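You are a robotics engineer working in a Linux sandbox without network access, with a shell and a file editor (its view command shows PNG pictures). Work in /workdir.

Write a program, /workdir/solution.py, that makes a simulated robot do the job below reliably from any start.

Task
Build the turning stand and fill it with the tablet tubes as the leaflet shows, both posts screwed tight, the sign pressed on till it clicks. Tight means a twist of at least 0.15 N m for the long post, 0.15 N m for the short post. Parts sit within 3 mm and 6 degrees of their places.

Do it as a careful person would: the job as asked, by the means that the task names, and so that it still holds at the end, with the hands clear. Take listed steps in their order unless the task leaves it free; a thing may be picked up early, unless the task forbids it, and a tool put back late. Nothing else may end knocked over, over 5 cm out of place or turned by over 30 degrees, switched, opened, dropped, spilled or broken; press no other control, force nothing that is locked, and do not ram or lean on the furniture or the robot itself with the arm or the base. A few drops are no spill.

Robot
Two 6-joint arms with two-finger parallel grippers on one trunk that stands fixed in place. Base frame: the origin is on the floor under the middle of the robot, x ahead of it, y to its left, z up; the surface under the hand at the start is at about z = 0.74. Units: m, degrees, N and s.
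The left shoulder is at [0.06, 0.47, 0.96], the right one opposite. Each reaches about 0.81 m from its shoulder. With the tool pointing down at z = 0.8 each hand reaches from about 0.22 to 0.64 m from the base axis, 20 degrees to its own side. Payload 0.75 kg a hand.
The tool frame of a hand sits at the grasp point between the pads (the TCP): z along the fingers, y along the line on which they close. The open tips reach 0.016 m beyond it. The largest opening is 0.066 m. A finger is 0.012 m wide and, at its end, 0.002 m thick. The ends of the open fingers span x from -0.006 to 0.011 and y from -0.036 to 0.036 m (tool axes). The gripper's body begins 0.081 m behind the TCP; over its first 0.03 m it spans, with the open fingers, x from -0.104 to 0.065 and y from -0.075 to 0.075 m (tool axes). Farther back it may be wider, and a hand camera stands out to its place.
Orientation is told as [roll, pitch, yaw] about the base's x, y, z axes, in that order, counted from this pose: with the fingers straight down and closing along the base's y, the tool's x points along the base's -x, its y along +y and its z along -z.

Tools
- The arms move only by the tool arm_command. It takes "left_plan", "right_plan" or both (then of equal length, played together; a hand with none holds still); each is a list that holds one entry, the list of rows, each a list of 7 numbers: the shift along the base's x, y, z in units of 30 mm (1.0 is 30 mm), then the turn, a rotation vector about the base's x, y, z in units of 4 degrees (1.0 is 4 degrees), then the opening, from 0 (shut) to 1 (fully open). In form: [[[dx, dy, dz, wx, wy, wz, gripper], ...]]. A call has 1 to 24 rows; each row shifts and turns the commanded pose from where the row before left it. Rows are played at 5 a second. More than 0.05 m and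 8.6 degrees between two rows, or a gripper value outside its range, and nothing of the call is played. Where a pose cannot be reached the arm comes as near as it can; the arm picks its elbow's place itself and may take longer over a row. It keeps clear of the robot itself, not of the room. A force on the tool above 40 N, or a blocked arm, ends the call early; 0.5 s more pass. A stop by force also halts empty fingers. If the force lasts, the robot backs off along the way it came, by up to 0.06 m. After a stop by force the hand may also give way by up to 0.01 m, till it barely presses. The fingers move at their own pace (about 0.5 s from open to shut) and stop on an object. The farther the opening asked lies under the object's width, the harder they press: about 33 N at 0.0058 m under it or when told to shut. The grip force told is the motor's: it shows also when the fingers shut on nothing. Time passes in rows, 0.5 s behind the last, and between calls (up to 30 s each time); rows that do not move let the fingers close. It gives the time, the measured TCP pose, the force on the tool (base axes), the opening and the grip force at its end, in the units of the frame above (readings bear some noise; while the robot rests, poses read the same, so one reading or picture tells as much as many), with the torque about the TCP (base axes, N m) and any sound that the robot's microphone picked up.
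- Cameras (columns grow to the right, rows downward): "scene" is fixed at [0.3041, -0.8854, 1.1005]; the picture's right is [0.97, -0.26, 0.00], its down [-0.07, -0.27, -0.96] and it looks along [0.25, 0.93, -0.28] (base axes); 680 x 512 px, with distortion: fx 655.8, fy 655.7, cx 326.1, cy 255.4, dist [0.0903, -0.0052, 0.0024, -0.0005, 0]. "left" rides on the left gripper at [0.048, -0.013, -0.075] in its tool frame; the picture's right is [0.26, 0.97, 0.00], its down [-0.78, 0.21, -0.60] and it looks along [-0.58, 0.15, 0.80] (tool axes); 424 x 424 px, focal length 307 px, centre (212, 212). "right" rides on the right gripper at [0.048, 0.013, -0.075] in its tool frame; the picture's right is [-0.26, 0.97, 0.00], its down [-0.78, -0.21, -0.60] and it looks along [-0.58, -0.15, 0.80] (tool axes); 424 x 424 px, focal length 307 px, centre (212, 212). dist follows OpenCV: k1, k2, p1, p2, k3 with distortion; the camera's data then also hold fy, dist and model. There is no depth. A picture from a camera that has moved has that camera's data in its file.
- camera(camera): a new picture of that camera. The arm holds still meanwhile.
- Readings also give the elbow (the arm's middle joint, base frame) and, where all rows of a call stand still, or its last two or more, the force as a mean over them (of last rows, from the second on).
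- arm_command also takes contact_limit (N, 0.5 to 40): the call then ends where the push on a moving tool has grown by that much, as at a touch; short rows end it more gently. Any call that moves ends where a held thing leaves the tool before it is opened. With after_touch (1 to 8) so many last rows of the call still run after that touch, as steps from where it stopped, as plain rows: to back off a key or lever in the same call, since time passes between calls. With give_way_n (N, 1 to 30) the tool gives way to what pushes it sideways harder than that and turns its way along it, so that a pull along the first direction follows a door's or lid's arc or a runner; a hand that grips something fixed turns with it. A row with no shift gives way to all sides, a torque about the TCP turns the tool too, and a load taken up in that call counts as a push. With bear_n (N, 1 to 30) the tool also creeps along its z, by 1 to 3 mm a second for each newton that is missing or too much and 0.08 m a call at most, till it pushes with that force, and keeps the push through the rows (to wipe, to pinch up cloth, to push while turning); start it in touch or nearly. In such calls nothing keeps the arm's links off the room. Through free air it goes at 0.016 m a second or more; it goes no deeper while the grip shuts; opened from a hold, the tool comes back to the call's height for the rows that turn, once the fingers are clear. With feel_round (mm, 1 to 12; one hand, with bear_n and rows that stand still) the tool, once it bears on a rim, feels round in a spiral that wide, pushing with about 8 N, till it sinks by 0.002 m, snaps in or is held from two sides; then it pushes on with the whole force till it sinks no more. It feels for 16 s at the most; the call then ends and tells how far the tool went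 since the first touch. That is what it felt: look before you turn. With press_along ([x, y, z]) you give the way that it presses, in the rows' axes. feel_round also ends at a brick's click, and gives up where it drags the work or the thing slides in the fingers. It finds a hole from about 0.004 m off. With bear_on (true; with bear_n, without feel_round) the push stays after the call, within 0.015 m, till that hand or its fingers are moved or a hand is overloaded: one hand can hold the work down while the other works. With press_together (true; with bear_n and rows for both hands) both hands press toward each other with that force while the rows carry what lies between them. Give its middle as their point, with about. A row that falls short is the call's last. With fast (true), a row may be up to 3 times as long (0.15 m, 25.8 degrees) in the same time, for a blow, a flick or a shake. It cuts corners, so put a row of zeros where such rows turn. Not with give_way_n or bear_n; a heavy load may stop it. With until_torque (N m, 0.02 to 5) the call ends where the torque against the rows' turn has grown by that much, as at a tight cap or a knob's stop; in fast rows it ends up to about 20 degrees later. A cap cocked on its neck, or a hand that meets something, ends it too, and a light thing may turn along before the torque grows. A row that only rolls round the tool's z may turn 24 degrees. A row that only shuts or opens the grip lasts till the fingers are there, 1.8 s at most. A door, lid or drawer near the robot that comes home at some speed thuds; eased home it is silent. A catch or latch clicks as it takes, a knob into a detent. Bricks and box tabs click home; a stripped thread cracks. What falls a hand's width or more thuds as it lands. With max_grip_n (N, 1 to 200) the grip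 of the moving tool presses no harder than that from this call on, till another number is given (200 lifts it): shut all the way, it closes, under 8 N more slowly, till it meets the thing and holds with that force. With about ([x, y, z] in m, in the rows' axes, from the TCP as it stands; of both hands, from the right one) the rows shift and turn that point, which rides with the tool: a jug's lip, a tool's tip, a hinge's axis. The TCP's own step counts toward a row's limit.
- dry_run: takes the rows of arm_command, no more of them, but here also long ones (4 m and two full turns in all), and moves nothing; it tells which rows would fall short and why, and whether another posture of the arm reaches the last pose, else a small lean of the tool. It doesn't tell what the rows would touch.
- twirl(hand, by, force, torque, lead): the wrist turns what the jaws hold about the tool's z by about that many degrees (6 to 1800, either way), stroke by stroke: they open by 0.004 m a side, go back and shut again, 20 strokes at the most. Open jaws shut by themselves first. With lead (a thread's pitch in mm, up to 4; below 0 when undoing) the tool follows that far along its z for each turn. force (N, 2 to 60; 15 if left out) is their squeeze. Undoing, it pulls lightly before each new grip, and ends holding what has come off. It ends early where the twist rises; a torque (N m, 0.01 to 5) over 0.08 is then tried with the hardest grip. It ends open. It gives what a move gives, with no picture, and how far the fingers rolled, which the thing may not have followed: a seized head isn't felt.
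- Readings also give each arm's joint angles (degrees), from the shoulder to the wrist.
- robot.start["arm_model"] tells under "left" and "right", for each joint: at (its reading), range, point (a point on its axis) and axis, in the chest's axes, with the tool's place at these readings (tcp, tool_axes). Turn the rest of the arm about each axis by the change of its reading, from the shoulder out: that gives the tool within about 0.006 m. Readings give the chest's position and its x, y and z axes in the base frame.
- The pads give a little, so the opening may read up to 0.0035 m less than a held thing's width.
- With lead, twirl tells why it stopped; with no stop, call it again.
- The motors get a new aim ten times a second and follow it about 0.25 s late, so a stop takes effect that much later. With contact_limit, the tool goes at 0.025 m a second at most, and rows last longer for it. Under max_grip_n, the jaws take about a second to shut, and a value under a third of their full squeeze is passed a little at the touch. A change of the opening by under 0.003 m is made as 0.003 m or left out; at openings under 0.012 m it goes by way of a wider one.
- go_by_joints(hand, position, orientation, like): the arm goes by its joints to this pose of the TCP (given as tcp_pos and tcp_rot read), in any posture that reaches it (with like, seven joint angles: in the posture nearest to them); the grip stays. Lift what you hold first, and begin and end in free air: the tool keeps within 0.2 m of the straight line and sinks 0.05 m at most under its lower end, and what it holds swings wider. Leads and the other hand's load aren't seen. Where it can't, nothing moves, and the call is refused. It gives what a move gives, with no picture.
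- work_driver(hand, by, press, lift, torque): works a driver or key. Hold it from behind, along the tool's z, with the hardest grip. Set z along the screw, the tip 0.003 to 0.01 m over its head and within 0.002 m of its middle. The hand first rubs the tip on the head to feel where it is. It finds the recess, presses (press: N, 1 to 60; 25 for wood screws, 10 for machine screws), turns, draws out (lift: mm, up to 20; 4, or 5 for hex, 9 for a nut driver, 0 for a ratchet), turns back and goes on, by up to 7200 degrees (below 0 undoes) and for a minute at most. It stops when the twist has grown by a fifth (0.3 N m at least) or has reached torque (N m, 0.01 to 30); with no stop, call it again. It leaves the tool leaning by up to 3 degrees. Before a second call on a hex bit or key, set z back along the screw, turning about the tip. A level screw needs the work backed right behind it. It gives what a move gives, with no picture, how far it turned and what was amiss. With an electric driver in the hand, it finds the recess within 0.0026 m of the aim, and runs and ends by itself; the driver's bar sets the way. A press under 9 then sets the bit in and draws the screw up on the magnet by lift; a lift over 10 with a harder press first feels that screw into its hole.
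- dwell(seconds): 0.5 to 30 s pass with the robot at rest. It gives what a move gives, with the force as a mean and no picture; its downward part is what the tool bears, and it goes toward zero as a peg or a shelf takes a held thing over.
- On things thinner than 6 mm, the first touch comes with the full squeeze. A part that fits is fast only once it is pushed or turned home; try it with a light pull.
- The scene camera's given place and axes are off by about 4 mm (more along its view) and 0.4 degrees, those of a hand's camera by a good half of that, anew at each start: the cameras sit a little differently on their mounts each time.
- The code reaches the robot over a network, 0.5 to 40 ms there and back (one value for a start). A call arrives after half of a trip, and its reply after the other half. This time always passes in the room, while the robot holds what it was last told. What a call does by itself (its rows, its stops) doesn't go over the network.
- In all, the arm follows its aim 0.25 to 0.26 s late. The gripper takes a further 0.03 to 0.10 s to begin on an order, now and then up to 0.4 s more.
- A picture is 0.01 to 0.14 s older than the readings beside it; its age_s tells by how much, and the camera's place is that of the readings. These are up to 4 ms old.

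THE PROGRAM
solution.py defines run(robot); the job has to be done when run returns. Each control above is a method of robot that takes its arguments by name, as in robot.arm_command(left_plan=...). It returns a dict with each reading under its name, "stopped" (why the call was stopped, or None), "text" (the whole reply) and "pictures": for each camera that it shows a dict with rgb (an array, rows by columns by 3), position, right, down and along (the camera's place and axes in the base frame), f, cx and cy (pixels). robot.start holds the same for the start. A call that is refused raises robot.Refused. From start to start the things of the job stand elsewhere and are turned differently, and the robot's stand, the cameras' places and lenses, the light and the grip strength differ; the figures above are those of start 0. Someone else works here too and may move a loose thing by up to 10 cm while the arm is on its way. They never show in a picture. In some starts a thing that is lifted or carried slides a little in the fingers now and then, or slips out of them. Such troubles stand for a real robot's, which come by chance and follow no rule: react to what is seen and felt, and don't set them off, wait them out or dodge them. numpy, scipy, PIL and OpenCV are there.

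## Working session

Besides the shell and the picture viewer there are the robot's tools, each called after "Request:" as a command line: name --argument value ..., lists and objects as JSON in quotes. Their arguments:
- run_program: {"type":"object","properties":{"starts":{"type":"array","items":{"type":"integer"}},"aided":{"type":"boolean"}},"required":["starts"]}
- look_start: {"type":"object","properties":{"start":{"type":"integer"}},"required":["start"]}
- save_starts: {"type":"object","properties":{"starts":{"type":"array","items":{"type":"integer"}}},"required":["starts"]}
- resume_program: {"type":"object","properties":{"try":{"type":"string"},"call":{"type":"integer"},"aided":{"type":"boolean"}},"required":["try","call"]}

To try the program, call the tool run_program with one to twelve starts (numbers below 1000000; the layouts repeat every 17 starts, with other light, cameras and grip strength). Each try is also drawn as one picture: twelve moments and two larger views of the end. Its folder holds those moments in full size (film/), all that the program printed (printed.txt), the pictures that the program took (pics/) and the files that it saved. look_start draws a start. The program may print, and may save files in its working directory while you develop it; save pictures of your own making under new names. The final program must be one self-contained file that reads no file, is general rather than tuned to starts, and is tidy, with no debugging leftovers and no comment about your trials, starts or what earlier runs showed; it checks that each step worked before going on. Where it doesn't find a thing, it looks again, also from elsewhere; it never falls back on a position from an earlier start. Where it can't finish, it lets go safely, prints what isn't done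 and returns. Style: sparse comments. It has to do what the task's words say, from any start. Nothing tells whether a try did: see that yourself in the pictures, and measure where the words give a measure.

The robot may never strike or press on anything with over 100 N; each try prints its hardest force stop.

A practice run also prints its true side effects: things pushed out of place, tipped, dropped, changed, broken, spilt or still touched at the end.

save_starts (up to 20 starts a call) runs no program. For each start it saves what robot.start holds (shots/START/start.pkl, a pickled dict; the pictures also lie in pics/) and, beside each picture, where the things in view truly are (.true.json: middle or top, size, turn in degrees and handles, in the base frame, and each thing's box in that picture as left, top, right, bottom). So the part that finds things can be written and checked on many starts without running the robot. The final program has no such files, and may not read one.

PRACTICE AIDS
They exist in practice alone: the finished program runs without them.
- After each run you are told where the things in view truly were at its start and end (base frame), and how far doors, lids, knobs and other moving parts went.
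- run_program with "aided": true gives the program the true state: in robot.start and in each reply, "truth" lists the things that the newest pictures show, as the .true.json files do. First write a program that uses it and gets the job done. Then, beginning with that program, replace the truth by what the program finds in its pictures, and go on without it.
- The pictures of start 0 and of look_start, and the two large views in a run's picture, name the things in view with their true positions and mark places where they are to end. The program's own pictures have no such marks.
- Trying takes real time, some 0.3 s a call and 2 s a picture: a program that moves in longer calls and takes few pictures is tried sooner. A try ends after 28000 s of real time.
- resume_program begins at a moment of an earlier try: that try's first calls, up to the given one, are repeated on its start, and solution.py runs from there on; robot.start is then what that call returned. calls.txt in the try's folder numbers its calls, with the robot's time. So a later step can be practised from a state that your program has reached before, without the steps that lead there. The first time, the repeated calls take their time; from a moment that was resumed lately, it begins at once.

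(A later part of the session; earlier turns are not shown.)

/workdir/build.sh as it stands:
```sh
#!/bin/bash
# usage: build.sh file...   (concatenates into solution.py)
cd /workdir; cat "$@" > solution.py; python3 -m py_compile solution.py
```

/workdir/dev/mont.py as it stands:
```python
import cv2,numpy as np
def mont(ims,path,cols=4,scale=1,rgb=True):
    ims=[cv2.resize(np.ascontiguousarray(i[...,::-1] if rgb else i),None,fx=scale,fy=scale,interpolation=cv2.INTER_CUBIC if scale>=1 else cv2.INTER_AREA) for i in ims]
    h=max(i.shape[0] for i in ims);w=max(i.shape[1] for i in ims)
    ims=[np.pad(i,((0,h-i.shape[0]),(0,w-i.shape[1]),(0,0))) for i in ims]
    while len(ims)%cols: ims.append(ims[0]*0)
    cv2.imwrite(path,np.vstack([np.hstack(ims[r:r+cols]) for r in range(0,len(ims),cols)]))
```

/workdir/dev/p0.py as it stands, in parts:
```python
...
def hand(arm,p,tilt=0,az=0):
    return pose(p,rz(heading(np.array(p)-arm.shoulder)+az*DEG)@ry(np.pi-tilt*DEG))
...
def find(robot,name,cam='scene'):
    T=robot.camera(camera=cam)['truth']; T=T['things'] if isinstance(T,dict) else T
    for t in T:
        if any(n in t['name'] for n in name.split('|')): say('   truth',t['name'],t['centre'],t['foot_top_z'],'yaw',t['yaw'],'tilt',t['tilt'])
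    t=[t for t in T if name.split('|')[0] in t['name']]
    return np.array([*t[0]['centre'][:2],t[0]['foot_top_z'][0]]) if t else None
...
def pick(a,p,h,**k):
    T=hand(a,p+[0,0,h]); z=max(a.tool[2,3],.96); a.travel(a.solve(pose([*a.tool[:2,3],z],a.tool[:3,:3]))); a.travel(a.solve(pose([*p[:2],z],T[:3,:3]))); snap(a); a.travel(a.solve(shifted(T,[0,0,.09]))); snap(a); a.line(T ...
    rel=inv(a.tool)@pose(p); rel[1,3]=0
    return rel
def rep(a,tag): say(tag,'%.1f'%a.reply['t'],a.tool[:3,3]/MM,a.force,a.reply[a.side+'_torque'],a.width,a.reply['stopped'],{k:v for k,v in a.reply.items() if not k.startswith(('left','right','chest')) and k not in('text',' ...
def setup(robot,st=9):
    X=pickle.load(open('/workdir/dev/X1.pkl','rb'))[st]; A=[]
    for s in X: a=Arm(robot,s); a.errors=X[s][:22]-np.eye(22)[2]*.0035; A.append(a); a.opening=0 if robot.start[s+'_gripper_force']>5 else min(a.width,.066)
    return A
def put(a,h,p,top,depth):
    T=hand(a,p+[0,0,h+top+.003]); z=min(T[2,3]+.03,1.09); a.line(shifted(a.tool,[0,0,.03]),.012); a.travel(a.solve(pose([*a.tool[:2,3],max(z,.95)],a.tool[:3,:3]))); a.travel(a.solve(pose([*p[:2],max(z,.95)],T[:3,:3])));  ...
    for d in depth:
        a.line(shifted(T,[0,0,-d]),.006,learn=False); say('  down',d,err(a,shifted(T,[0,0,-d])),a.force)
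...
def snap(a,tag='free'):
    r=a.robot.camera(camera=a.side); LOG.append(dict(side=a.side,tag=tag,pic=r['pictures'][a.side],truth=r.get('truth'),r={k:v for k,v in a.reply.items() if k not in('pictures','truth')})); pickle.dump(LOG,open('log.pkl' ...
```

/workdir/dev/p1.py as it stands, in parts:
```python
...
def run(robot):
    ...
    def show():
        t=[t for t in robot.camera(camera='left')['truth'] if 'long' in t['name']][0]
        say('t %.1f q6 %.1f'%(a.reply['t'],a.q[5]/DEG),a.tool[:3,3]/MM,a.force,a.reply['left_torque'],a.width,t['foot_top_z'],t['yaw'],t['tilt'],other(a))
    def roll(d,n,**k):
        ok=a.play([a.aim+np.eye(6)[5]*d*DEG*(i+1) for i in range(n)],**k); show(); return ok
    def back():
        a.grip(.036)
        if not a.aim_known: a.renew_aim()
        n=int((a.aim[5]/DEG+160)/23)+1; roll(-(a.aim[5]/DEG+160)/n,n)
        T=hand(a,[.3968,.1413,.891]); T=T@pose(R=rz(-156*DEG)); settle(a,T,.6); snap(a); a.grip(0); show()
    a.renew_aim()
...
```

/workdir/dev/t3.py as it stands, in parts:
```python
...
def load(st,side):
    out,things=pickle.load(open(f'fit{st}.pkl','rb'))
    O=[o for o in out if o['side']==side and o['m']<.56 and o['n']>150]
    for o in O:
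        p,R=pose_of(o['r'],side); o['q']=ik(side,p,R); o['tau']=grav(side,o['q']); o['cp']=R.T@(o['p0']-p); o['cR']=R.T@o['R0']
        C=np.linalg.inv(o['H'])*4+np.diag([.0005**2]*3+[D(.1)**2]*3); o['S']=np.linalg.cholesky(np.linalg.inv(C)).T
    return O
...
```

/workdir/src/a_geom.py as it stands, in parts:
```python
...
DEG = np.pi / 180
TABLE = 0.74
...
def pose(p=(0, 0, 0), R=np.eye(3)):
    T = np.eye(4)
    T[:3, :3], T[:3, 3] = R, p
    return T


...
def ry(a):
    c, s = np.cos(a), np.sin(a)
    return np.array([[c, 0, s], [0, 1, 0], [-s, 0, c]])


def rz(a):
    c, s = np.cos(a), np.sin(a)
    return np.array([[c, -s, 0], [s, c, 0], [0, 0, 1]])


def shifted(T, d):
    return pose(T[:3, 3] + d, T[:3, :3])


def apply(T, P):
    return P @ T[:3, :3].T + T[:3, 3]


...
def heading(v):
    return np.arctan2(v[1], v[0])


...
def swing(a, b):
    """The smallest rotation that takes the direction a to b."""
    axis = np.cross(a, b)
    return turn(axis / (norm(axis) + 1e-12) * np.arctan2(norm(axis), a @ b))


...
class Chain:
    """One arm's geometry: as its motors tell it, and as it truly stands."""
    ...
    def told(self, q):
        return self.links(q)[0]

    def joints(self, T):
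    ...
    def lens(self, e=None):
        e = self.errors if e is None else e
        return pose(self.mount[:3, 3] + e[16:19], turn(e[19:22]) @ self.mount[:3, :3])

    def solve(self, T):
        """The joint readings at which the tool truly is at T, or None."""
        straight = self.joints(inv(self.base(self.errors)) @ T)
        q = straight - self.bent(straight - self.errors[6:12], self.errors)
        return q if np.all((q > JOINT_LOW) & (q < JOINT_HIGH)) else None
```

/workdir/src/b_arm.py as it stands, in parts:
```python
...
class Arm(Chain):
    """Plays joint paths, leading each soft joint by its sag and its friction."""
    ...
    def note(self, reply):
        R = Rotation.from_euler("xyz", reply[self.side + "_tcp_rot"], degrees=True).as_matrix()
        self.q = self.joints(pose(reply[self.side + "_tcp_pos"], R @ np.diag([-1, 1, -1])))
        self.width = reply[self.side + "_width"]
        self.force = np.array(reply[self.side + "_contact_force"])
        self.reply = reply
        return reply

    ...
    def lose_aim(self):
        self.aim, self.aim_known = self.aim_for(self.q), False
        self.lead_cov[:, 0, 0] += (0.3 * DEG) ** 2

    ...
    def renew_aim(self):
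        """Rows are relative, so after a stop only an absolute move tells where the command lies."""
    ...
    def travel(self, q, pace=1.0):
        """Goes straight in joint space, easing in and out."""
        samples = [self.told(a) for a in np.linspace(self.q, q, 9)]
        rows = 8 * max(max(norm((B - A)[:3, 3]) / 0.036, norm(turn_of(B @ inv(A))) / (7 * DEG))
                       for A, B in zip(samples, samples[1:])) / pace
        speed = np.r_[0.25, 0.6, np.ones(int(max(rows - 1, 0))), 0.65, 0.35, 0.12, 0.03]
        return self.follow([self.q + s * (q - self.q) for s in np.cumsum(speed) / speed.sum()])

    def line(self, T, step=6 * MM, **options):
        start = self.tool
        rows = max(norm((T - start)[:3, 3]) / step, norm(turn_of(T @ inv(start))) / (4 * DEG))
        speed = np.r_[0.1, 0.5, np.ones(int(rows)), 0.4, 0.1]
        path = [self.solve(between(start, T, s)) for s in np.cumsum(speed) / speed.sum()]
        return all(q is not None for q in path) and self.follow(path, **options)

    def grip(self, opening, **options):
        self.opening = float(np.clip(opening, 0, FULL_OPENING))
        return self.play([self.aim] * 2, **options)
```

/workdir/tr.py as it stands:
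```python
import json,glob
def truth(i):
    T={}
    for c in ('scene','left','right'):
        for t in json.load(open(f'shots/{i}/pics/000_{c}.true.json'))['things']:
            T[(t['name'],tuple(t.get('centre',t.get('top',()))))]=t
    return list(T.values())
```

```bash
cd /workdir && cat runs/015*/log.txt; tail -3 runs/015*/calls.txt
```

```text
t 195.3 q6 -40.9 [ 395.02  142.93  889.87] [-4.00  3.00  0.00] [-0.24, -0.24, 0.14] 0.0235 [0.806, 0.945] -111.0 0 []
t 198.6 q6 7.0 [ 395.67  143.45  889.55] [-1.00  1.90 -0.60] [-0.13, -0.1, -0.32] 0.0235 [0.806, 0.945] -157.0 0 ['stopped in row 9 (left hand): the torque grew by the amount asked; the commanded pose is now the measured one']
t 199.8 q6 6.9 [ 395.67  143.44  889.55] [-1.80  1.80 -0.20] [-0.17, -0.12, -0.28] 0.0235 [0.806, 0.945] -157.0 0 []
t 200.9 q6 6.9 [ 395.67  143.44  889.55] [-0.90  2.40  0.70] [-0.16, -0.09, -0.22] 0.0235 [0.806, 0.945] -157.0 0 []
   truth stand foot [0.397, 0.141, 0.778] [0.74, 0.817] yaw -165.0 tilt 0
t 205.0 q6 -159.4 [ 395.40  142.62  889.94] [ 0.40 -0.80 -1.80] [-0.03, -0.05, -0.1] 0.0364 [0.806, 0.945] -157.0 0 []
  settle 2 [ 0.15 -0.03 -1.24 -0.17 -0.07 -0.21]
t 208.1 q6 -159.7 [ 396.77  141.27  889.78] [ 0.10  1.00  3.60] [-0.06, 0.03, 0.13] 0.0238 [0.806, 0.945] -157.0 0 []
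t 208.8 q6 -159.7 [ 396.77  141.27  889.68] [-0.90  0.40  3.80] [-0.06, -0.04, 0.35] 0.0238 [0.806, 0.945] -157.0 0 []
t 209.6 q6 -158.7 [ 396.76  141.37  889.68] [-1.30  0.90  2.80] [-0.03, -0.07, 0.44] 0.0238 [0.806, 0.945] -157.0 0 []
t 210.4 q6 -157.8 [ 396.67  141.38  889.69] [-1.30  0.40  3.80] [0.07, 0.01, 0.4] 0.0238 [0.806, 0.945] -157.0 0 []
t 211.1 q6 -156.6 [ 396.68  141.28  889.71] [ 0.50  0.50  4.70] [0.09, 0.01, 0.42] 0.0238 [0.806, 0.945] -157.0 0 []
t 211.9 q6 -155.6 [ 396.77  141.27  889.70] [ 3.30 -3.50  6.90] [0.15, 0.09, 0.37] 0.0238 [0.806, 0.945] -157.0 0 []
t 212.7 q6 -154.7 [ 396.66  141.28  889.59] [ 0.10 -0.50  3.70] [0.02, -0.05, 0.39] 0.0238 [0.806, 0.945] -157.0 0 []
t 213.4 q6 -153.5 [ 396.55  141.17  889.58] [-2.00 -0.10  1.70] [0.06, 0.06, 0.24] 0.0238 [0.806, 0.945] -157.0 0 []
t 214.2 q6 -152.4 [ 396.64  140.87  889.56] [ 0.20 -1.70  4.10] [0.14, 0.13, 0.29] 0.0235 [0.806, 0.945] -157.0 0 []
t 214.9 q6 -151.3 [ 396.91  141.05  889.45] [-0.30 -0.40  5.60] [0.08, 0.15, 0.3] 0.0235 [0.806, 0.945] -157.0 0 []
t 215.7 q6 -150.3 [ 396.92  141.05  889.46] [-1.70  0.80  4.80] [0.03, -0.04, 0.33] 0.0235 [0.806, 0.945] -157.0 0 []
t 216.5 q6 -149.4 [ 396.93  140.95  889.47] [-0.80  0.80  4.50] [0.1, 0.01, 0.4] 0.0235 [0.806, 0.945] -157.0 0 []
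t 217.2 q6 -148.5 [ 396.83  140.95  889.48] [-1.70  0.70  3.50] [-0.07, -0.09, 0.41] 0.0235 [0.806, 0.945] -157.0 0 []
   truth stand foot [0.397, 0.141, 0.778] [0.74, 0.817] yaw -165.0 tilt 0
   truth stand foot [0.397, 0.141, 0.778] [0.74, 0.817] yaw -165.0 tilt 0
   truth long post [0.397, 0.141, 0.875] [0.806, 0.945] yaw -157.0 tilt 0
   truth short post [0.322, 0.336, 0.784] [0.74, 0.829] yaw -16.0 tilt 0
  settle 2 [-0.22 -0.17  1.16  0.08  0.03 -0.21]
grip 0.0232 28.1 [ 0.25 -0.37  2.70 -0.08 -0.12 -0.11]
  settle 1 [ 0.05 -0.23  0.27 -0.03 -0.03 -0.24]
over 251.1 [  397.05   140.77  1016.27] [ 3.00 -3.30  3.30] [0.05, 0.1, 0.07] 0.0232 None {}
   truth stand foot [0.397, 0.141, 0.778] [0.74, 0.817] yaw -165.0 tilt 0
   truth short post [0.395, 0.141, 0.991] [0.946, 1.035] yaw -34.0 tilt 1
bear 252.8 [  397.42   140.07  1015.00] [ 4.60 -4.70  9.50] [0.28, 0.18, 0.05] 0.0232 None {}
   truth short post [0.395, 0.141, 0.989] [0.945, 1.034] yaw -33.0 tilt 1
217 251.1 s camera
218 252.8 s arm_command
219 252.9 s camera
```

```bash
cd /workdir && python3 - <<'EOF'
s=open('dev/p1.py').read()
s=s[:s.index("    a.renew_aim()\n    roll(6")].replace("'long' in","'short' in").replace("[.3968,.1413,.891]","[.3985,.1405,1.005]").replace("camera='left')['truth']","camera='scene')['truth']")+'''    a.note(robot.arm_command(left_plan=[[[0,0,0,0,0,0,0]]*3],bear_n=6,feel_round=4)); rep(a,'feel'); find(robot,'short|foot'); snap(a,'held'); a.lose_aim()
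    for s in range(6):
        back()
        if not (roll(7,23,until_torque=.15) and roll(7,23,until_torque=.15)): break
    back()
    for i in range(6): roll(1,1)
    a.grip(.04); a.line(shifted(a.tool,[0,0,.06]),.012); a.opening=.066; f=find(robot,'foot|short'); snap(a)
    a.travel(a.solve(hand(a,[.36,.3,1.07])))
    pick(a,np.array([.586,.506,.74]),.040)
    a.line(shifted(a.tool,[0,0,.1]),.012); a.travel(a.solve(hand(a,[.4,.35,1.08])))
    put(a,.040,f,.283,[]); find(robot,'foot|sign')
    a.note(robot.arm_command(left_plan=[[[0,0,0,0,0,0,0]]*6],bear_n=6)); rep(a,'bear'); find(robot,'sign','left')
    a.note(robot.arm_command(left_plan=[[[0,0,0,0,0,0,0]]*3],bear_n=6,feel_round=4)); rep(a,'feel'); find(robot,'sign|foot','left')
    a.lose_aim()
    for i in range(14):
        a.note(robot.arm_command(left_plan=[[[0,0,-.05,0,0,0,0]]])); rep(a,'push'); find(robot,'sign','left')
'''
open('dev/p1.py','w').write(s)
EOF
./build.sh src/a_geom.py src/b_arm.py dev/p0.py dev/p1.py
```

```text
(no output)
```

Request:
resume_program --try "015_start9" --call 219 --aided true

```text
start 9: the program ran to its end; ended at 449 s after 159 calls; force stops 0; side effects: spin sign is still touched; picture: runs/016_start9/film.png
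truly, at the start (base frame, m): stand foot middle [0.397, 0.141, 0.778], turned -165.0 degrees; brass bearing middle [0.409, 0.501, 0.745], turned -1.0 degrees; orange turntable middle [0.452, 0.311, 0.759], turned -88.0 degrees; orange tablet tube middle [0.316, -0.001, 0.782], turned -157.0 degrees; orange tablet tube middle [0.494, -0.027, 0.782], turned -23.0 degrees; orange tablet tube middle [0.352, -0.188, 0.782], turned -11.0 degrees; orange tablet tube middle [0.412, -0.138, 0.782], turned 122.0 degrees; orange tablet tube middle [0.619, -0.056, 0.782], turned -104.0 degrees; blue turntable middle [0.593, 0.112, 0.759], turned 143.0 degrees; blue tablet tube middle [0.491, -0.291, 0.782], turned 173.0 degrees; blue tablet tube middle [0.422, -0.025, 0.782], turned -134.0 degrees; blue tablet tube middle [0.462, -0.207, 0.782], turned -170.0 degrees; blue tablet tube middle [0.481, -0.14, 0.782], turned -3.0 degrees; blue tablet tube middle [0.323, -0.137, 0.782], turned -172.0 degrees; long post middle [0.466, 0.456, 0.809], turned -119.0 degrees; short post middle [0.322, 0.336, 0.784], turned -16.0 degrees
truly, at the end (base frame, m): stand foot middle [0.401, 0.144, 0.778], turned 160.0 degrees; orange turntable middle [0.401, 0.144, 0.787], turned -144.0 degrees; orange tablet tube middle [0.316, -0.001, 0.782], turned -157.0 degrees; orange tablet tube middle [0.494, -0.027, 0.782], turned -23.0 degrees; orange tablet tube middle [0.352, -0.188, 0.782], turned -11.0 degrees; orange tablet tube middle [0.412, -0.138, 0.782], turned 122.0 degrees; orange tablet tube middle [0.619, -0.056, 0.782], turned -104.0 degrees; blue turntable middle [0.593, 0.112, 0.759], turned 143.0 degrees; blue tablet tube middle [0.491, -0.291, 0.782], turned 173.0 degrees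; blue tablet tube middle [0.422, -0.025, 0.782], turned -134.0 degrees; blue tablet tube middle [0.462, -0.207, 0.782], turned -170.0 degrees; blue tablet tube middle [0.481, -0.14, 0.782], turned -3.0 degrees; blue tablet tube middle [0.323, -0.137, 0.782], turned -172.0 degrees; long post middle [0.402, 0.144, 0.875], turned 168.0 degrees; short post middle [0.402, 0.144, 0.978], turned -83.0 degrees; round offer sign middle [0.402, 0.144, 1.031], turned 24.0 degrees
```

```bash
cd /workdir && cut -c1-220 runs/016*/log.txt; tail -3 runs/016*/calls.txt
```

```text
feel 257.5 [  399.63   140.24  1008.82] [ 0.00 -0.80  1.30] [-0.02, -0.17, 0.07] 0.0232 stopped in row 3 (left hand): it sank and bears again, or is held from two sides; the commanded pose is now the measured one {'the l
   truth stand foot [0.397, 0.141, 0.778] [0.74, 0.817] yaw -165.0 tilt 0
   truth short post [0.397, 0.141, 0.983] [0.939, 1.028] yaw -33.0 tilt 0
t 261.4 q6 -159.0 [  400.31   138.72  1008.70] [ 5.90 -5.60  1.40] [0.12, 0.01, -0.08] 0.0361 [0.939, 1.028] -33.0 0 []
  settle 6 [ 0.55 -0.05  1.38 -0.08 -0.13 -0.05]
t 268.2 q6 -159.8 [  398.36   139.76  1006.67] [-5.90  4.70 -0.60] [0.01, 0.01, 0.11] 0.0232 [0.939, 1.028] -33.0 0 []
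t 275.8 q6 0.6 [  398.95   143.07  1006.92] [-3.60  3.80  0.70] [0.08, 0.22, 0.13] 0.0232 [0.939, 1.029] 167.0 1 []
t 281.0 q6 161.3 [  403.66   142.99  1005.45] [-4.60  4.10 -2.20] [-0.19, -0.12, 0.16] 0.0232 [0.938, 1.027] 7.0 0 []
t 285.7 q6 -159.3 [  402.30   139.69  1006.66] [ 0.80  0.70 -2.00] [-0.11, -0.04, -0.09] 0.0361 [0.938, 1.027] 7.0 0 []
  settle 7 [ 1.42 -0.37 -1.10  0.01 -0.11  0.23]
t 294.4 q6 -160.0 [  402.14   141.40  1004.03] [ 12.70 -10.20   2.00] [0.08, 0.24, -0.02] 0.023 [0.938, 1.027] 7.0 0 []
t 302.0 q6 0.1 [  398.60   147.20  1003.73] [-5.50  6.10 -5.90] [-0.26, -0.17, 0.16] 0.023 [0.937, 1.026] -153.0 0 []
t 307.1 q6 161.0 [  400.71   144.44  1003.83] [-0.50  1.10 -3.80] [-0.08, -0.23, 0.15] 0.023 [0.938, 1.027] 46.0 1 []
t 311.7 q6 -159.8 [  399.23   142.65  1006.51] [ 4.30 -3.20 -1.10] [-0.06, 0.02, -0.07] 0.0361 [0.937, 1.026] 46.0 0 []
  settle 7 [ 0.86 -0.76  1.58 -0.09 -0.18  0.46]
t 320.3 q6 -160.4 [  401.03   140.41  1006.98] [ 6.60 -4.70  0.20] [-0.06, 0.34, -0.03] 0.0232 [0.937, 1.026] 46.0 0 []
t 327.5 q6 -0.3 [  400.39   143.75  1006.97] [-0.90  3.80 -0.30] [-0.07, 0.26, 0.17] 0.0232 [0.937, 1.026] -114.0 1 []
t 332.7 q6 160.7 [  403.18   141.49  1007.07] [ 3.10 -2.70 -2.60] [-0.02, 0.03, 0.15] 0.0232 [0.936, 1.026] 85.0 1 []
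t 337.2 q6 -159.7 [  400.54   140.12  1010.11] [ 0.20  0.00 -3.20] [0.0, 0.05, -0.09] 0.0361 [0.936, 1.025] 84.0 0 []
  settle 1 [ 0.06 -0.35  0.69 -0.08 -0.17  0.24]
t 339.3 q6 -160.2 [  401.37   142.22  1005.09] [ 2.00  0.60  2.60] [0.07, 0.26, 0.08] 0.0235 [0.936, 1.025] 85.0 0 []
t 344.7 q6 0.5 [  403.17   140.30  1004.60] [ 9.70 -7.10  7.40] [0.12, 0.22, 0.1] 0.0235 [0.935, 1.024] -76.0 0 []
t 349.8 q6 161.2 [  401.79   141.11  1004.01] [ 4.90 -2.70  7.50] [-0.08, 0.27, 0.14] 0.0235 [0.935, 1.024] 124.0 0 []
t 354.3 q6 -159.8 [  398.35   139.16  1001.54] [ 0.70  0.10  2.00] [-0.12, -0.05, -0.08] 0.0356 [0.935, 1.024] 139.0 0 []
  settle 1 [-0.32  0.16 -0.43  0.23  0.11  0.06]
t 356.5 q6 -159.9 [  400.96   143.33  1005.11] [ 0.50 -0.60 -3.20] [-0.08, 0.0, 0.0] 0.0235 [0.935, 1.024] 139.0 0 []
t 362.4 q6 0.6 [  401.13   141.94  1004.81] [ 5.20 -5.20  0.30] [0.05, -0.23, 0.11] 0.0235 [0.935, 1.024] -22.0 1 []
t 366.0 q6 64.5 [  400.74   144.84  1004.06] [ 4.00 -2.50  3.10] [0.17, 0.14, -0.43] 0.0235 [0.934, 1.023] -82.0 0 ['stopped in row 10 (left hand): the torque grew by the amount asked; the commanded pose is now the measu
t 370.4 q6 -159.0 [  400.07   144.66  1004.18] [ 6.10 -4.90  1.70] [0.08, 0.04, -0.1] 0.0356 [0.934, 1.023] -82.0 0 []
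  settle 5 [ 0.15  0.36  0.52  0.06  0.04 -0.05]
t 376.3 q6 -159.9 [  401.09   143.02  1005.35] [-0.50  2.60  1.30] [-0.09, 0.15, -0.03] 0.023 [0.934, 1.023] -82.0 0 []
t 377.0 q6 -159.7 [  402.15   142.71  1005.28] [ 7.50 -5.20  4.50] [0.18, 0.25, 0.16] 0.023 [0.934, 1.023] -82.0 0 []
t 377.8 q6 -158.9 [  402.14   142.71  1005.28] [ 4.10 -4.20  2.10] [-0.13, 0.04, 0.4] 0.023 [0.934, 1.023] -83.0 0 []
t 378.6 q6 -157.9 [  402.14   142.91  1005.20] [ 3.50 -3.10  1.60] [-0.11, -0.07, 0.5] 0.023 [0.934, 1.023] -83.0 0 []
t 379.3 q6 -156.8 [  402.03   143.01  1005.19] [ 3.80 -2.70  1.30] [-0.12, -0.08, 0.53] 0.023 [0.934, 1.023] -83.0 0 []
t 380.1 q6 -156.1 [  402.03   143.11  1005.18] [ 4.10 -3.50  2.90] [-0.11, -0.05, 0.56] 0.023 [0.934, 1.023] -83.0 0 []
t 380.9 q6 -154.8 [  401.83   143.31  1005.20] [ 3.10 -2.50  1.20] [-0.1, -0.08, 0.53] 0.0232 [0.934, 1.023] -83.0 0 []
   truth stand foot [0.402, 0.144, 0.778] [0.74, 0.817] yaw 160.0 tilt 0
   truth short post [0.402, 0.144, 0.978] [0.934, 1.023] yaw -83.0 tilt 0
  settle 0 [-0.71  0.21  1.06  0.07  0.07 -0.14]
grip 0.0524 27.8 [-0.71  0.49  0.36  0.07  0.07 -0.05]
  settle 1 [ 0.22 -0.28  0.52 -0.25 -0.25  0.41]
over 419.3 [  402.22   143.72  1066.52] [-2.10  1.80  1.90] [0.03, 0.09, 0.01] 0.0524 None {}
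   truth stand foot [0.402, 0.144, 0.778] [0.74, 0.817] yaw 160.0 tilt 0
   truth round offer sign [0.4, 0.144, 1.043] [1.021, 1.066] yaw 26.0 tilt 1
bear 421.1 [  403.74   143.81  1055.08] [ 5.20 -3.70 14.00] [0.38, 0.2, 0.03] 0.0524 None {}
   truth round offer sign [0.402, 0.144, 1.032] [1.01, 1.054] yaw 26.0 tilt 0
feel 437.9 [  402.99   145.09  1054.34] [-6.50  5.10 11.40] [0.25, 0.03, 0.1] 0.0524 None {'the left tool went since the first touch': [-0.0006, 0.0009, -0.0003]}
   truth stand foot [0.401, 0.144, 0.778] [0.74, 0.817] yaw 160.0 tilt 0
   truth round offer sign [0.401, 0.145, 1.032] [1.009, 1.054] yaw 25.0 tilt 1
push 438.6 [  403.18   144.89  1054.29] [-3.90  1.10 15.70] [0.43, 0.24, 0.12] 0.0524 None {}
   truth round offer sign [0.402, 0.144, 1.032] [1.009, 1.054] yaw 25.0 tilt 1
push 439.4 [  403.47   144.69  1054.17] [-5.00  3.00 16.70] [0.45, 0.25, 0.08] 0.0524 None {}
   truth round offer sign [0.402, 0.144, 1.032] [1.009, 1.054] yaw 25.0 tilt 1
push 440.2 [  403.86   144.58  1054.25] [ 0.40 -2.80 21.50] [0.48, 0.28, 0.13] 0.0524 None {}
   truth round offer sign [0.402, 0.144, 1.032] [1.009, 1.054] yaw 25.0 tilt 1
push 440.9 [  403.76   144.69  1054.22] [ 2.70 -3.20 21.90] [0.49, 0.28, 0.1] 0.0524 None {}
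   truth round offer sign [0.402, 0.144, 1.032] [1.009, 1.054] yaw 25.0 tilt 1
push 441.7 [  403.85   144.60  1053.32] [ 1.20 -3.40 22.90] [0.65, 0.18, 0.16] 0.0524 None {'heard': 'snap'}
   truth round offer sign [0.402, 0.144, 1.031] [1.009, 1.053] yaw 25.0 tilt 0
push 442.5 [  404.05   144.30  1053.19] [ 0.90 -3.40 25.60] [0.6, 0.19, 0.16] 0.0524 None {}
   truth round offer sign [0.402, 0.144, 1.031] [1.009, 1.053] yaw 25.0 tilt 0
push 443.2 [  403.94   144.20  1053.13] [ 1.80 -3.80 25.70] [0.57, 0.21, 0.12] 0.0524 None {}
   truth round offer sign [0.402, 0.144, 1.031] [1.009, 1.053] yaw 25.0 tilt 0
push 444.0 [  404.03   144.21  1053.10] [ 1.20 -2.70 27.60] [0.6, 0.25, 0.12] 0.0524 None {}
   truth round offer sign [0.402, 0.144, 1.031] [1.009, 1.053] yaw 25.0 tilt 0
push 444.8 [  404.02   144.21  1053.05] [ 1.00 -3.60 28.30] [0.61, 0.28, 0.17] 0.0524 None {}
   truth round offer sign [0.402, 0.144, 1.031] [1.009, 1.053] yaw 24.0 tilt 0
push 445.5 [  403.92   144.22  1053.02] [ 1.60 -3.00 30.00] [0.59, 0.28, 0.16] 0.0524 None {}
   truth round offer sign [0.402, 0.144, 1.031] [1.009, 1.053] yaw 24.0 tilt 0
push 446.3 [  403.90   144.32  1053.05] [ 2.20 -4.80 30.90] [0.55, 0.25, 0.22] 0.0524 None {}
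   truth round offer sign [0.402, 0.144, 1.031] [1.009, 1.053] yaw 24.0 tilt 0
push 447.0 [  404.00   144.22  1052.93] [ 2.30 -4.00 33.90] [0.64, 0.22, 0.14] 0.0524 None {}
   truth round offer sign [0.402, 0.144, 1.031] [1.009, 1.053] yaw 24.0 tilt 0
push 447.8 [  403.99   144.23  1052.90] [ 3.50 -4.40 33.80] [0.61, 0.24, 0.2] 0.0524 None {}
   truth round offer sign [0.402, 0.144, 1.031] [1.009, 1.053] yaw 24.0 tilt 0
push 448.6 [  404.09   144.12  1052.88] [ 0.50 -3.00 35.30] [0.66, 0.25, 0.17] 0.0524 None {}
   truth round offer sign [0.402, 0.144, 1.031] [1.009, 1.053] yaw 24.0 tilt 0
376 447.8 s camera
377 448.6 s arm_command
378 448.6 s camera
```

```bash
cd /workdir && cat > dev/lay.py <<'EOF'
import sys; sys.path.insert(0,'/workdir'); sys.path.insert(0,'/workdir/dev')
from tr import truth
from mont import *
ims=[]
for i in range(17):
    S=330; im=np.full((200,400,3),255,np.uint8)
    P=lambda x,y:(int(200-y*S),int(200-(x-.18)*S))
    for sg in(1,-1):
        cv2.circle(im,P(.06,.47*sg),int(.52*S),(0,180,0),1); cv2.circle(im,P(.06,.47*sg),int(.69*S),(200,200,200),1)
    far=[]
    for t in truth(i):
        n=t['name']; c=(0,120,255) if 'orange' in n else (255,80,0) if 'blue' in n else (0,0,0) if 'foot' in n else (0,0,255) if 'sign' in n else (0,200,200) if 'bear' in n else (130,130,130)
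        cv2.circle(im,P(*t['centre'][:2]),int(t['size'][0]/2*S+.5),c,-1)
        d=min(np.hypot(t['centre'][0]-.06,t['centre'][1]-s*.47) for s in(1,-1))
        if d>.64: far.append('%s %.2f'%(n.replace('tablet ',''),d))
    print(i,far)
    cv2.putText(im,str(i),(3,15),0,.5,0); cv2.rectangle(im,(0,0),(399,199),0); ims.append(im)
mont(ims,'v/lay.png',3,1,False)
EOF
python3 dev/lay.py
```

```text
0 ['stand foot 0.65', 'blue tube 0.66']
1 []
2 ['blue turntable 0.69', 'short post 0.70']
3 ['stand foot 0.68']
4 ['stand foot 0.68', 'orange tube 0.68', 'orange tube 0.76', 'blue turntable 0.68', 'long post 0.64']
5 ['orange tube 0.66']
6 ['orange tube 0.66']
7 ['orange tube 0.68', 'blue turntable 0.65']
8 ['orange tube 0.73']
9 ['orange tube 0.70', 'blue turntable 0.64']
10 ['orange tube 0.64', 'blue tube 0.65', 'blue tube 0.69', 'short post 0.68']
11 ['orange tube 0.66', 'blue tube 0.66']
12 ['brass bearing 0.66']
13 ['blue tube 0.65', 'short post 0.68']
14 ['orange tube 0.70', 'orange tube 0.65']
15 []
16 ['blue turntable 0.67']
```

View /workdir/v/lay.png

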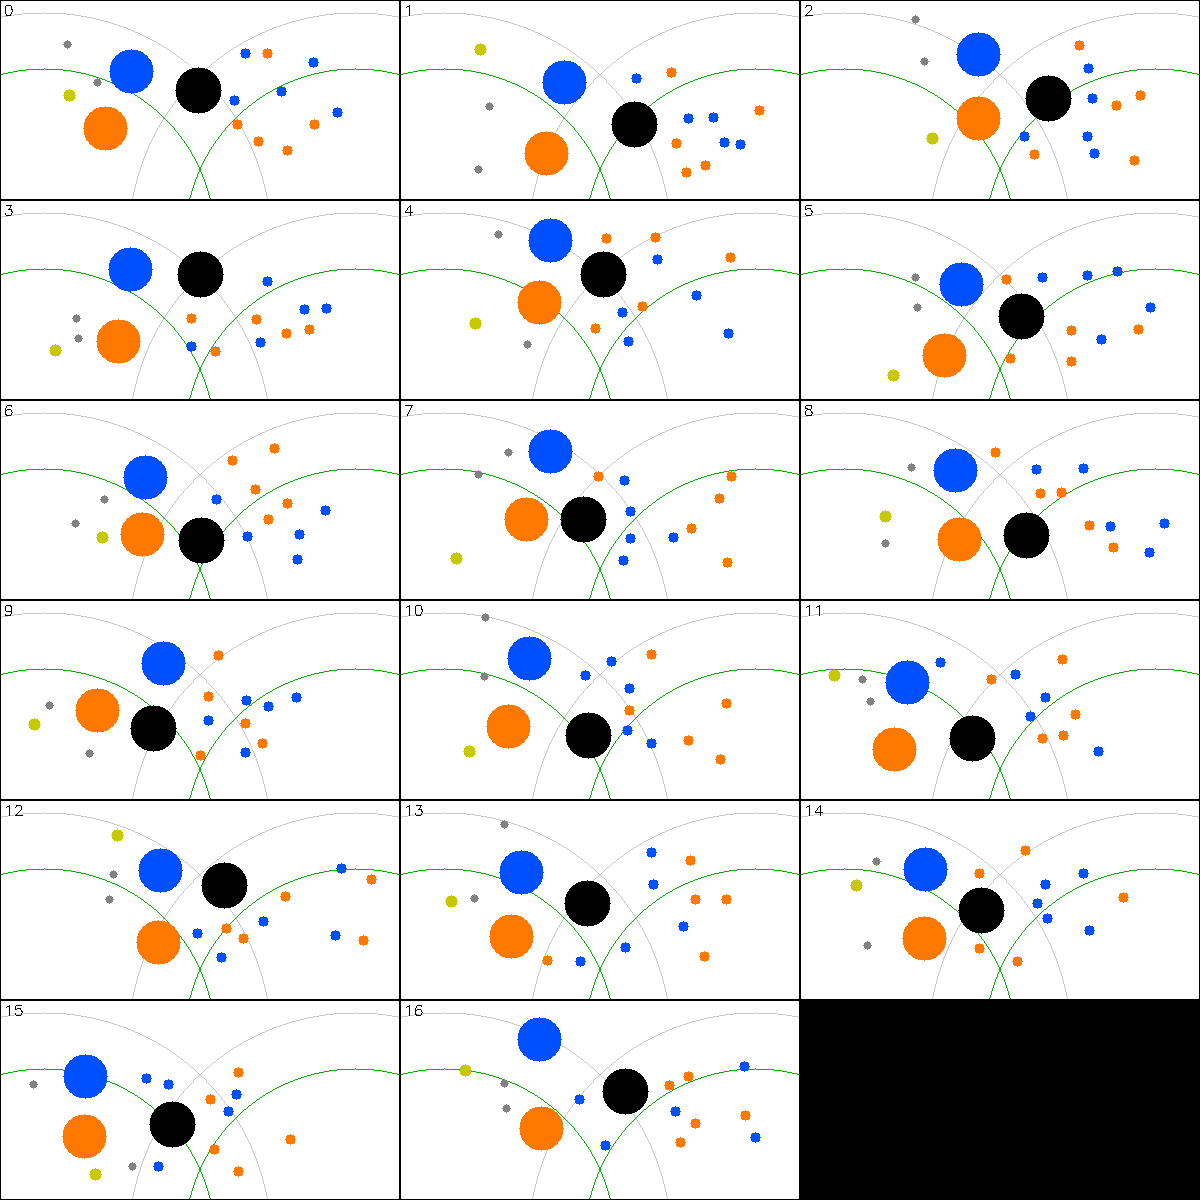

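```bash
cd /workdir && python3 - <<'EOF'
import pickle,sys
sys.path.insert(0,'dev')
from mont import *
L=[e for r in ('011','015','016') for e in pickle.load(open(f'runs/{r}_start9/log.pkl','rb'))]
print([(i,e['tag']) for i,e in enumerate(L)])
O=[i for i,e in enumerate(L) if e['tag']=='over']
mont([L[i]['pic']['rgb'] for i in [1,2,O[0],13,O[2],O[3]-3,O[3],O[4]-3,O[4]]],'v/a.png',3,1)
EOF
```

```text
[(0, 'free'), (1, 'free'), (2, 'free'), (3, 'held'), (4, 'over'), (5, 'free'), (6, 'free'), (7, 'free'), (8, 'free'), (9, 'held'), (10, 'over'), (11, 'free'), (12, 'free'), (13, 'free'), (14, 'free'), (15, 'held'), (16, 'over'), (17, 'free'), (18, 'free'), (19, 'free'), (20, 'free'), (21, 'held'), (22, 'over'), (23, 'held'), (24, 'free'), (25, 'free'), (26, 'free'), (27, 'free'), (28, 'free'), (29, 'free'), (30, 'free'), (31, 'free'), (32, 'free'), (33, 'free'), (34, 'held'), (35, 'over')]
```

View /workdir/v/a.png

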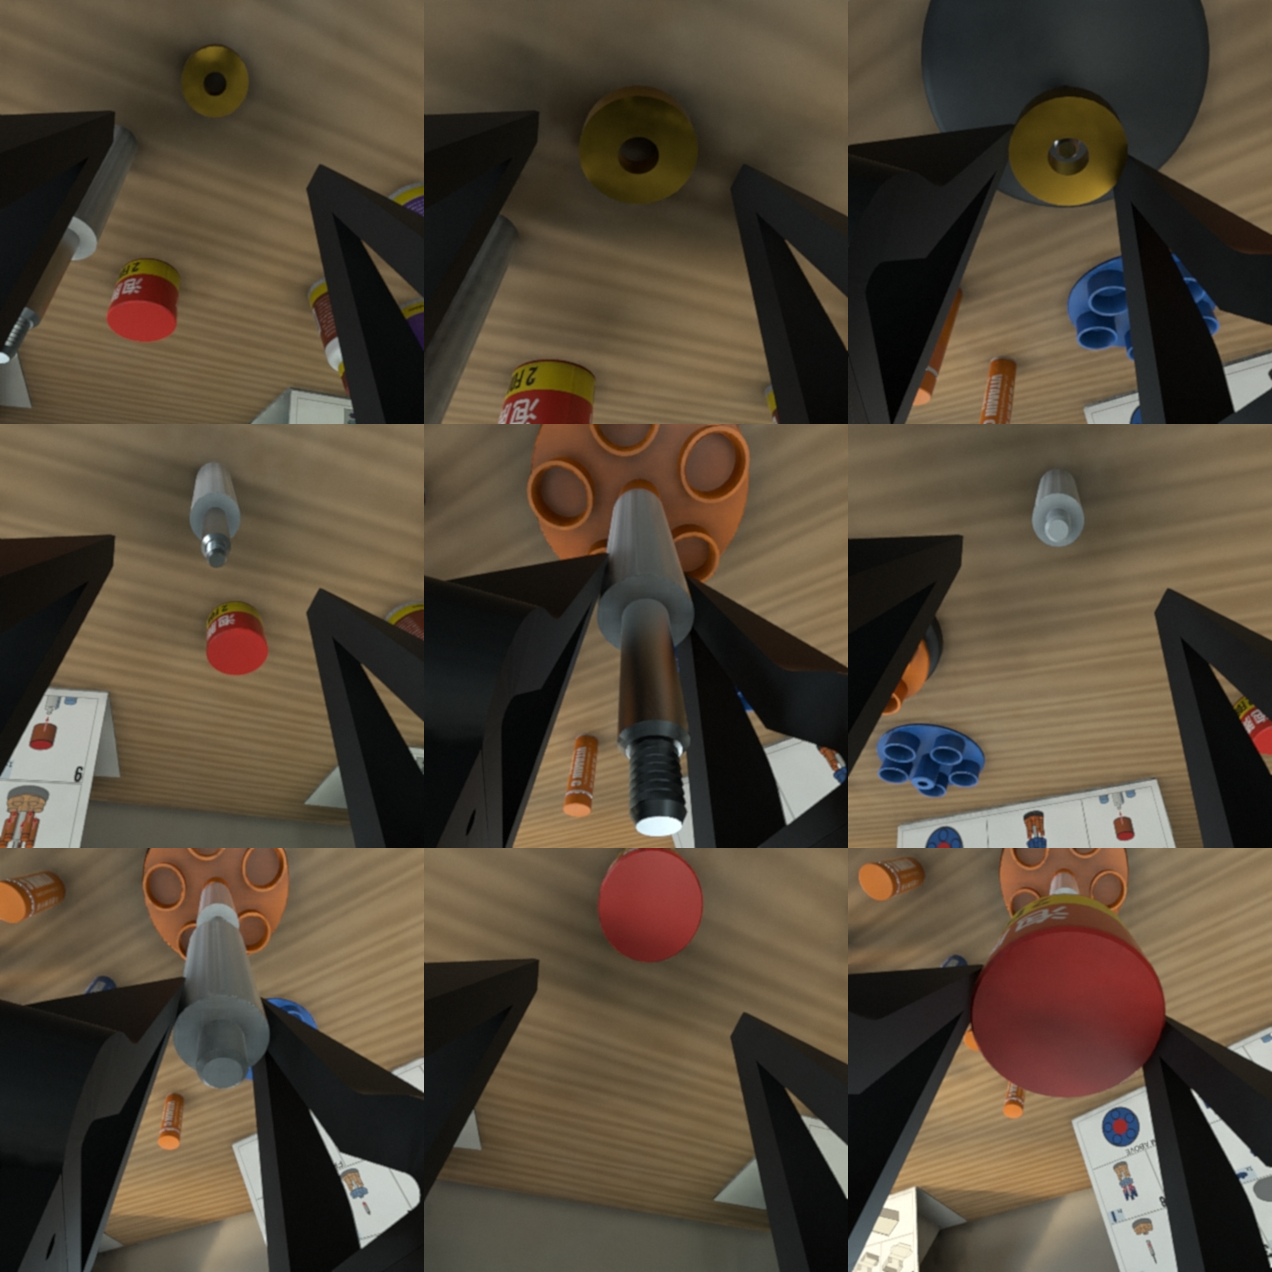

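```bash
cd /workdir && cat > dev/p2.py <<'EOF'
SURVEY = [(0.30, 0.12, 0.42, -0.03, 15), (0.44, 0.14, 0.56, 0.00, -70), (0.52, 0.17, 0.54, 0.10, -145),
          (0.57, 0.30, 0.58, 0.26, -120), (0.56, 0.48, 0.56, 0.42, -80), (0.30, 0.44, 0.42, 0.46, 0),
          (0.42, 0.34, 0.56, 0.46, 60), (0.44, 0.26, 0.40, 0.28, 130), (0.32, 0.30, 0.48, 0.20, 0)]
def aimed(arm, at, target, roll):
    T = pose(at, rz(heading(at - arm.shoulder)) @ ry(np.pi) @ rz(roll))
    for _ in range(4):
        eye = T @ arm.lens()
        T = pose(at, swing(eye[:3, 2], target - eye[:3, 3]) @ T[:3, :3])
    return T
def survey_q(a):
    return [a.solve(aimed(a,np.array([x,y*a.sign,1.05]),np.array([tx,ty*a.sign,TABLE]),r*DEG*a.sign)) for x,y,tx,ty,r in SURVEY]
PARK=np.array([0,-25,110,0,85,0])*DEG
def run(robot):
    A=[Arm(robot,s) for s in('left','right')]
    for a in A: snap(a); a.renew_aim(); a.travel(PARK)
    sc=robot.camera(camera='scene'); pickle.dump(sc,open('scene.pkl','wb'))
    for a in A:
        for q in survey_q(a): a.travel(q); snap(a)
        a.travel(PARK)
EOF
./build.sh src/a_geom.py src/b_arm.py dev/p0.py dev/p2.py; python3 - <<'EOF'
exec(open('/workdir/solution.py').read())
for s in('left','right'):
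  a=Chain(s); print(a.told(PARK)[:3,3])
  for x,y,tx,ty,r in SURVEY:
    T=aimed(a,np.array([x,y*a.sign,1.05]),np.array([tx,ty*a.sign,TABLE]),r*DEG*a.sign); print(a.joints(T)/DEG,a.solve(T) is not None,(T@a.lens())[:3,3],apply(T,np.array([[-.11,0,-.09],[0,.075,-.08],[0,-.075,-.08]]))[:,2])
EOF
```

```text
[ 0.32  0.47  1.09]
[-56.35  17.10  69.18   1.71  99.51  13.04] True [ 0.27  0.15  1.13] [ 1.13  1.13  1.13]
[-25.05  22.97  70.68 -44.03  83.73 -29.43] True [ 0.42  0.18  1.13] [ 1.08  1.06  1.15]
[ -24.70   11.84   90.23  -39.15   39.54 -117.83] True [ 0.51  0.19  1.14] [ 1.02  1.09  1.11]
[ -5.38  18.96  77.34 -42.44  64.25 -95.65] True [ 0.56  0.32  1.14] [ 1.04  1.10  1.12]
[ 18.08  32.56  57.07 -47.70  99.82 -68.39] True [ 0.56  0.50  1.14] [ 1.03  1.09  1.12]
[ -4.66 -11.79 106.35  -3.04 101.25   1.91] True [ 0.27  0.44  1.14] [ 1.11  1.12  1.13]
[-37.25  21.74  75.18  38.98 114.40  28.29] True [ 0.39  0.31  1.13] [ 1.03  1.13  1.08]
[-43.86  11.17  84.05  34.23  84.47 116.49] True [ 0.45  0.25  1.14] [ 1.07  1.10  1.14]
[-28.93  -5.44  98.67  -6.63  92.70   8.52] True [ 0.29  0.32  1.13] [ 1.13  1.12  1.14]
[ 0.32 -0.47  1.09]
[ 56.35  17.10  69.18  -1.71  99.51 -13.04] True [ 0.27 -0.15  1.13] [ 1.13  1.13  1.13]
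[ 25.05  22.97  70.68  44.03  83.73  29.43] True [ 0.42 -0.18  1.13] [ 1.08  1.15  1.06]
[  24.70   11.84   90.23   39.15   39.54  117.83] True [ 0.51 -0.19  1.14] [ 1.02  1.11  1.09]
[  5.38  18.96  77.34  42.44  64.25  95.65] True [ 0.56 -0.32  1.14] [ 1.04  1.12  1.10]
[-18.08  32.56  57.07  47.70  99.82  68.39] True [ 0.56 -0.50  1.14] [ 1.03  1.12  1.09]
[  4.66 -11.79 106.35   3.04 101.25  -1.91] True [ 0.27 -0.44  1.14] [ 1.11  1.13  1.12]
[ 37.25  21.74  75.18 -38.98 114.40 -28.29] True [ 0.39 -0.31  1.13] [ 1.03  1.08  1.13]
[  43.86   11.17   84.05  -34.23   84.47 -116.49] True [ 0.45 -0.25  1.14] [ 1.07  1.14  1.10]
[28.93 -5.44 98.67  6.63 92.70 -8.52] True [ 0.29 -0.32  1.13] [ 1.13  1.14  1.12]
```

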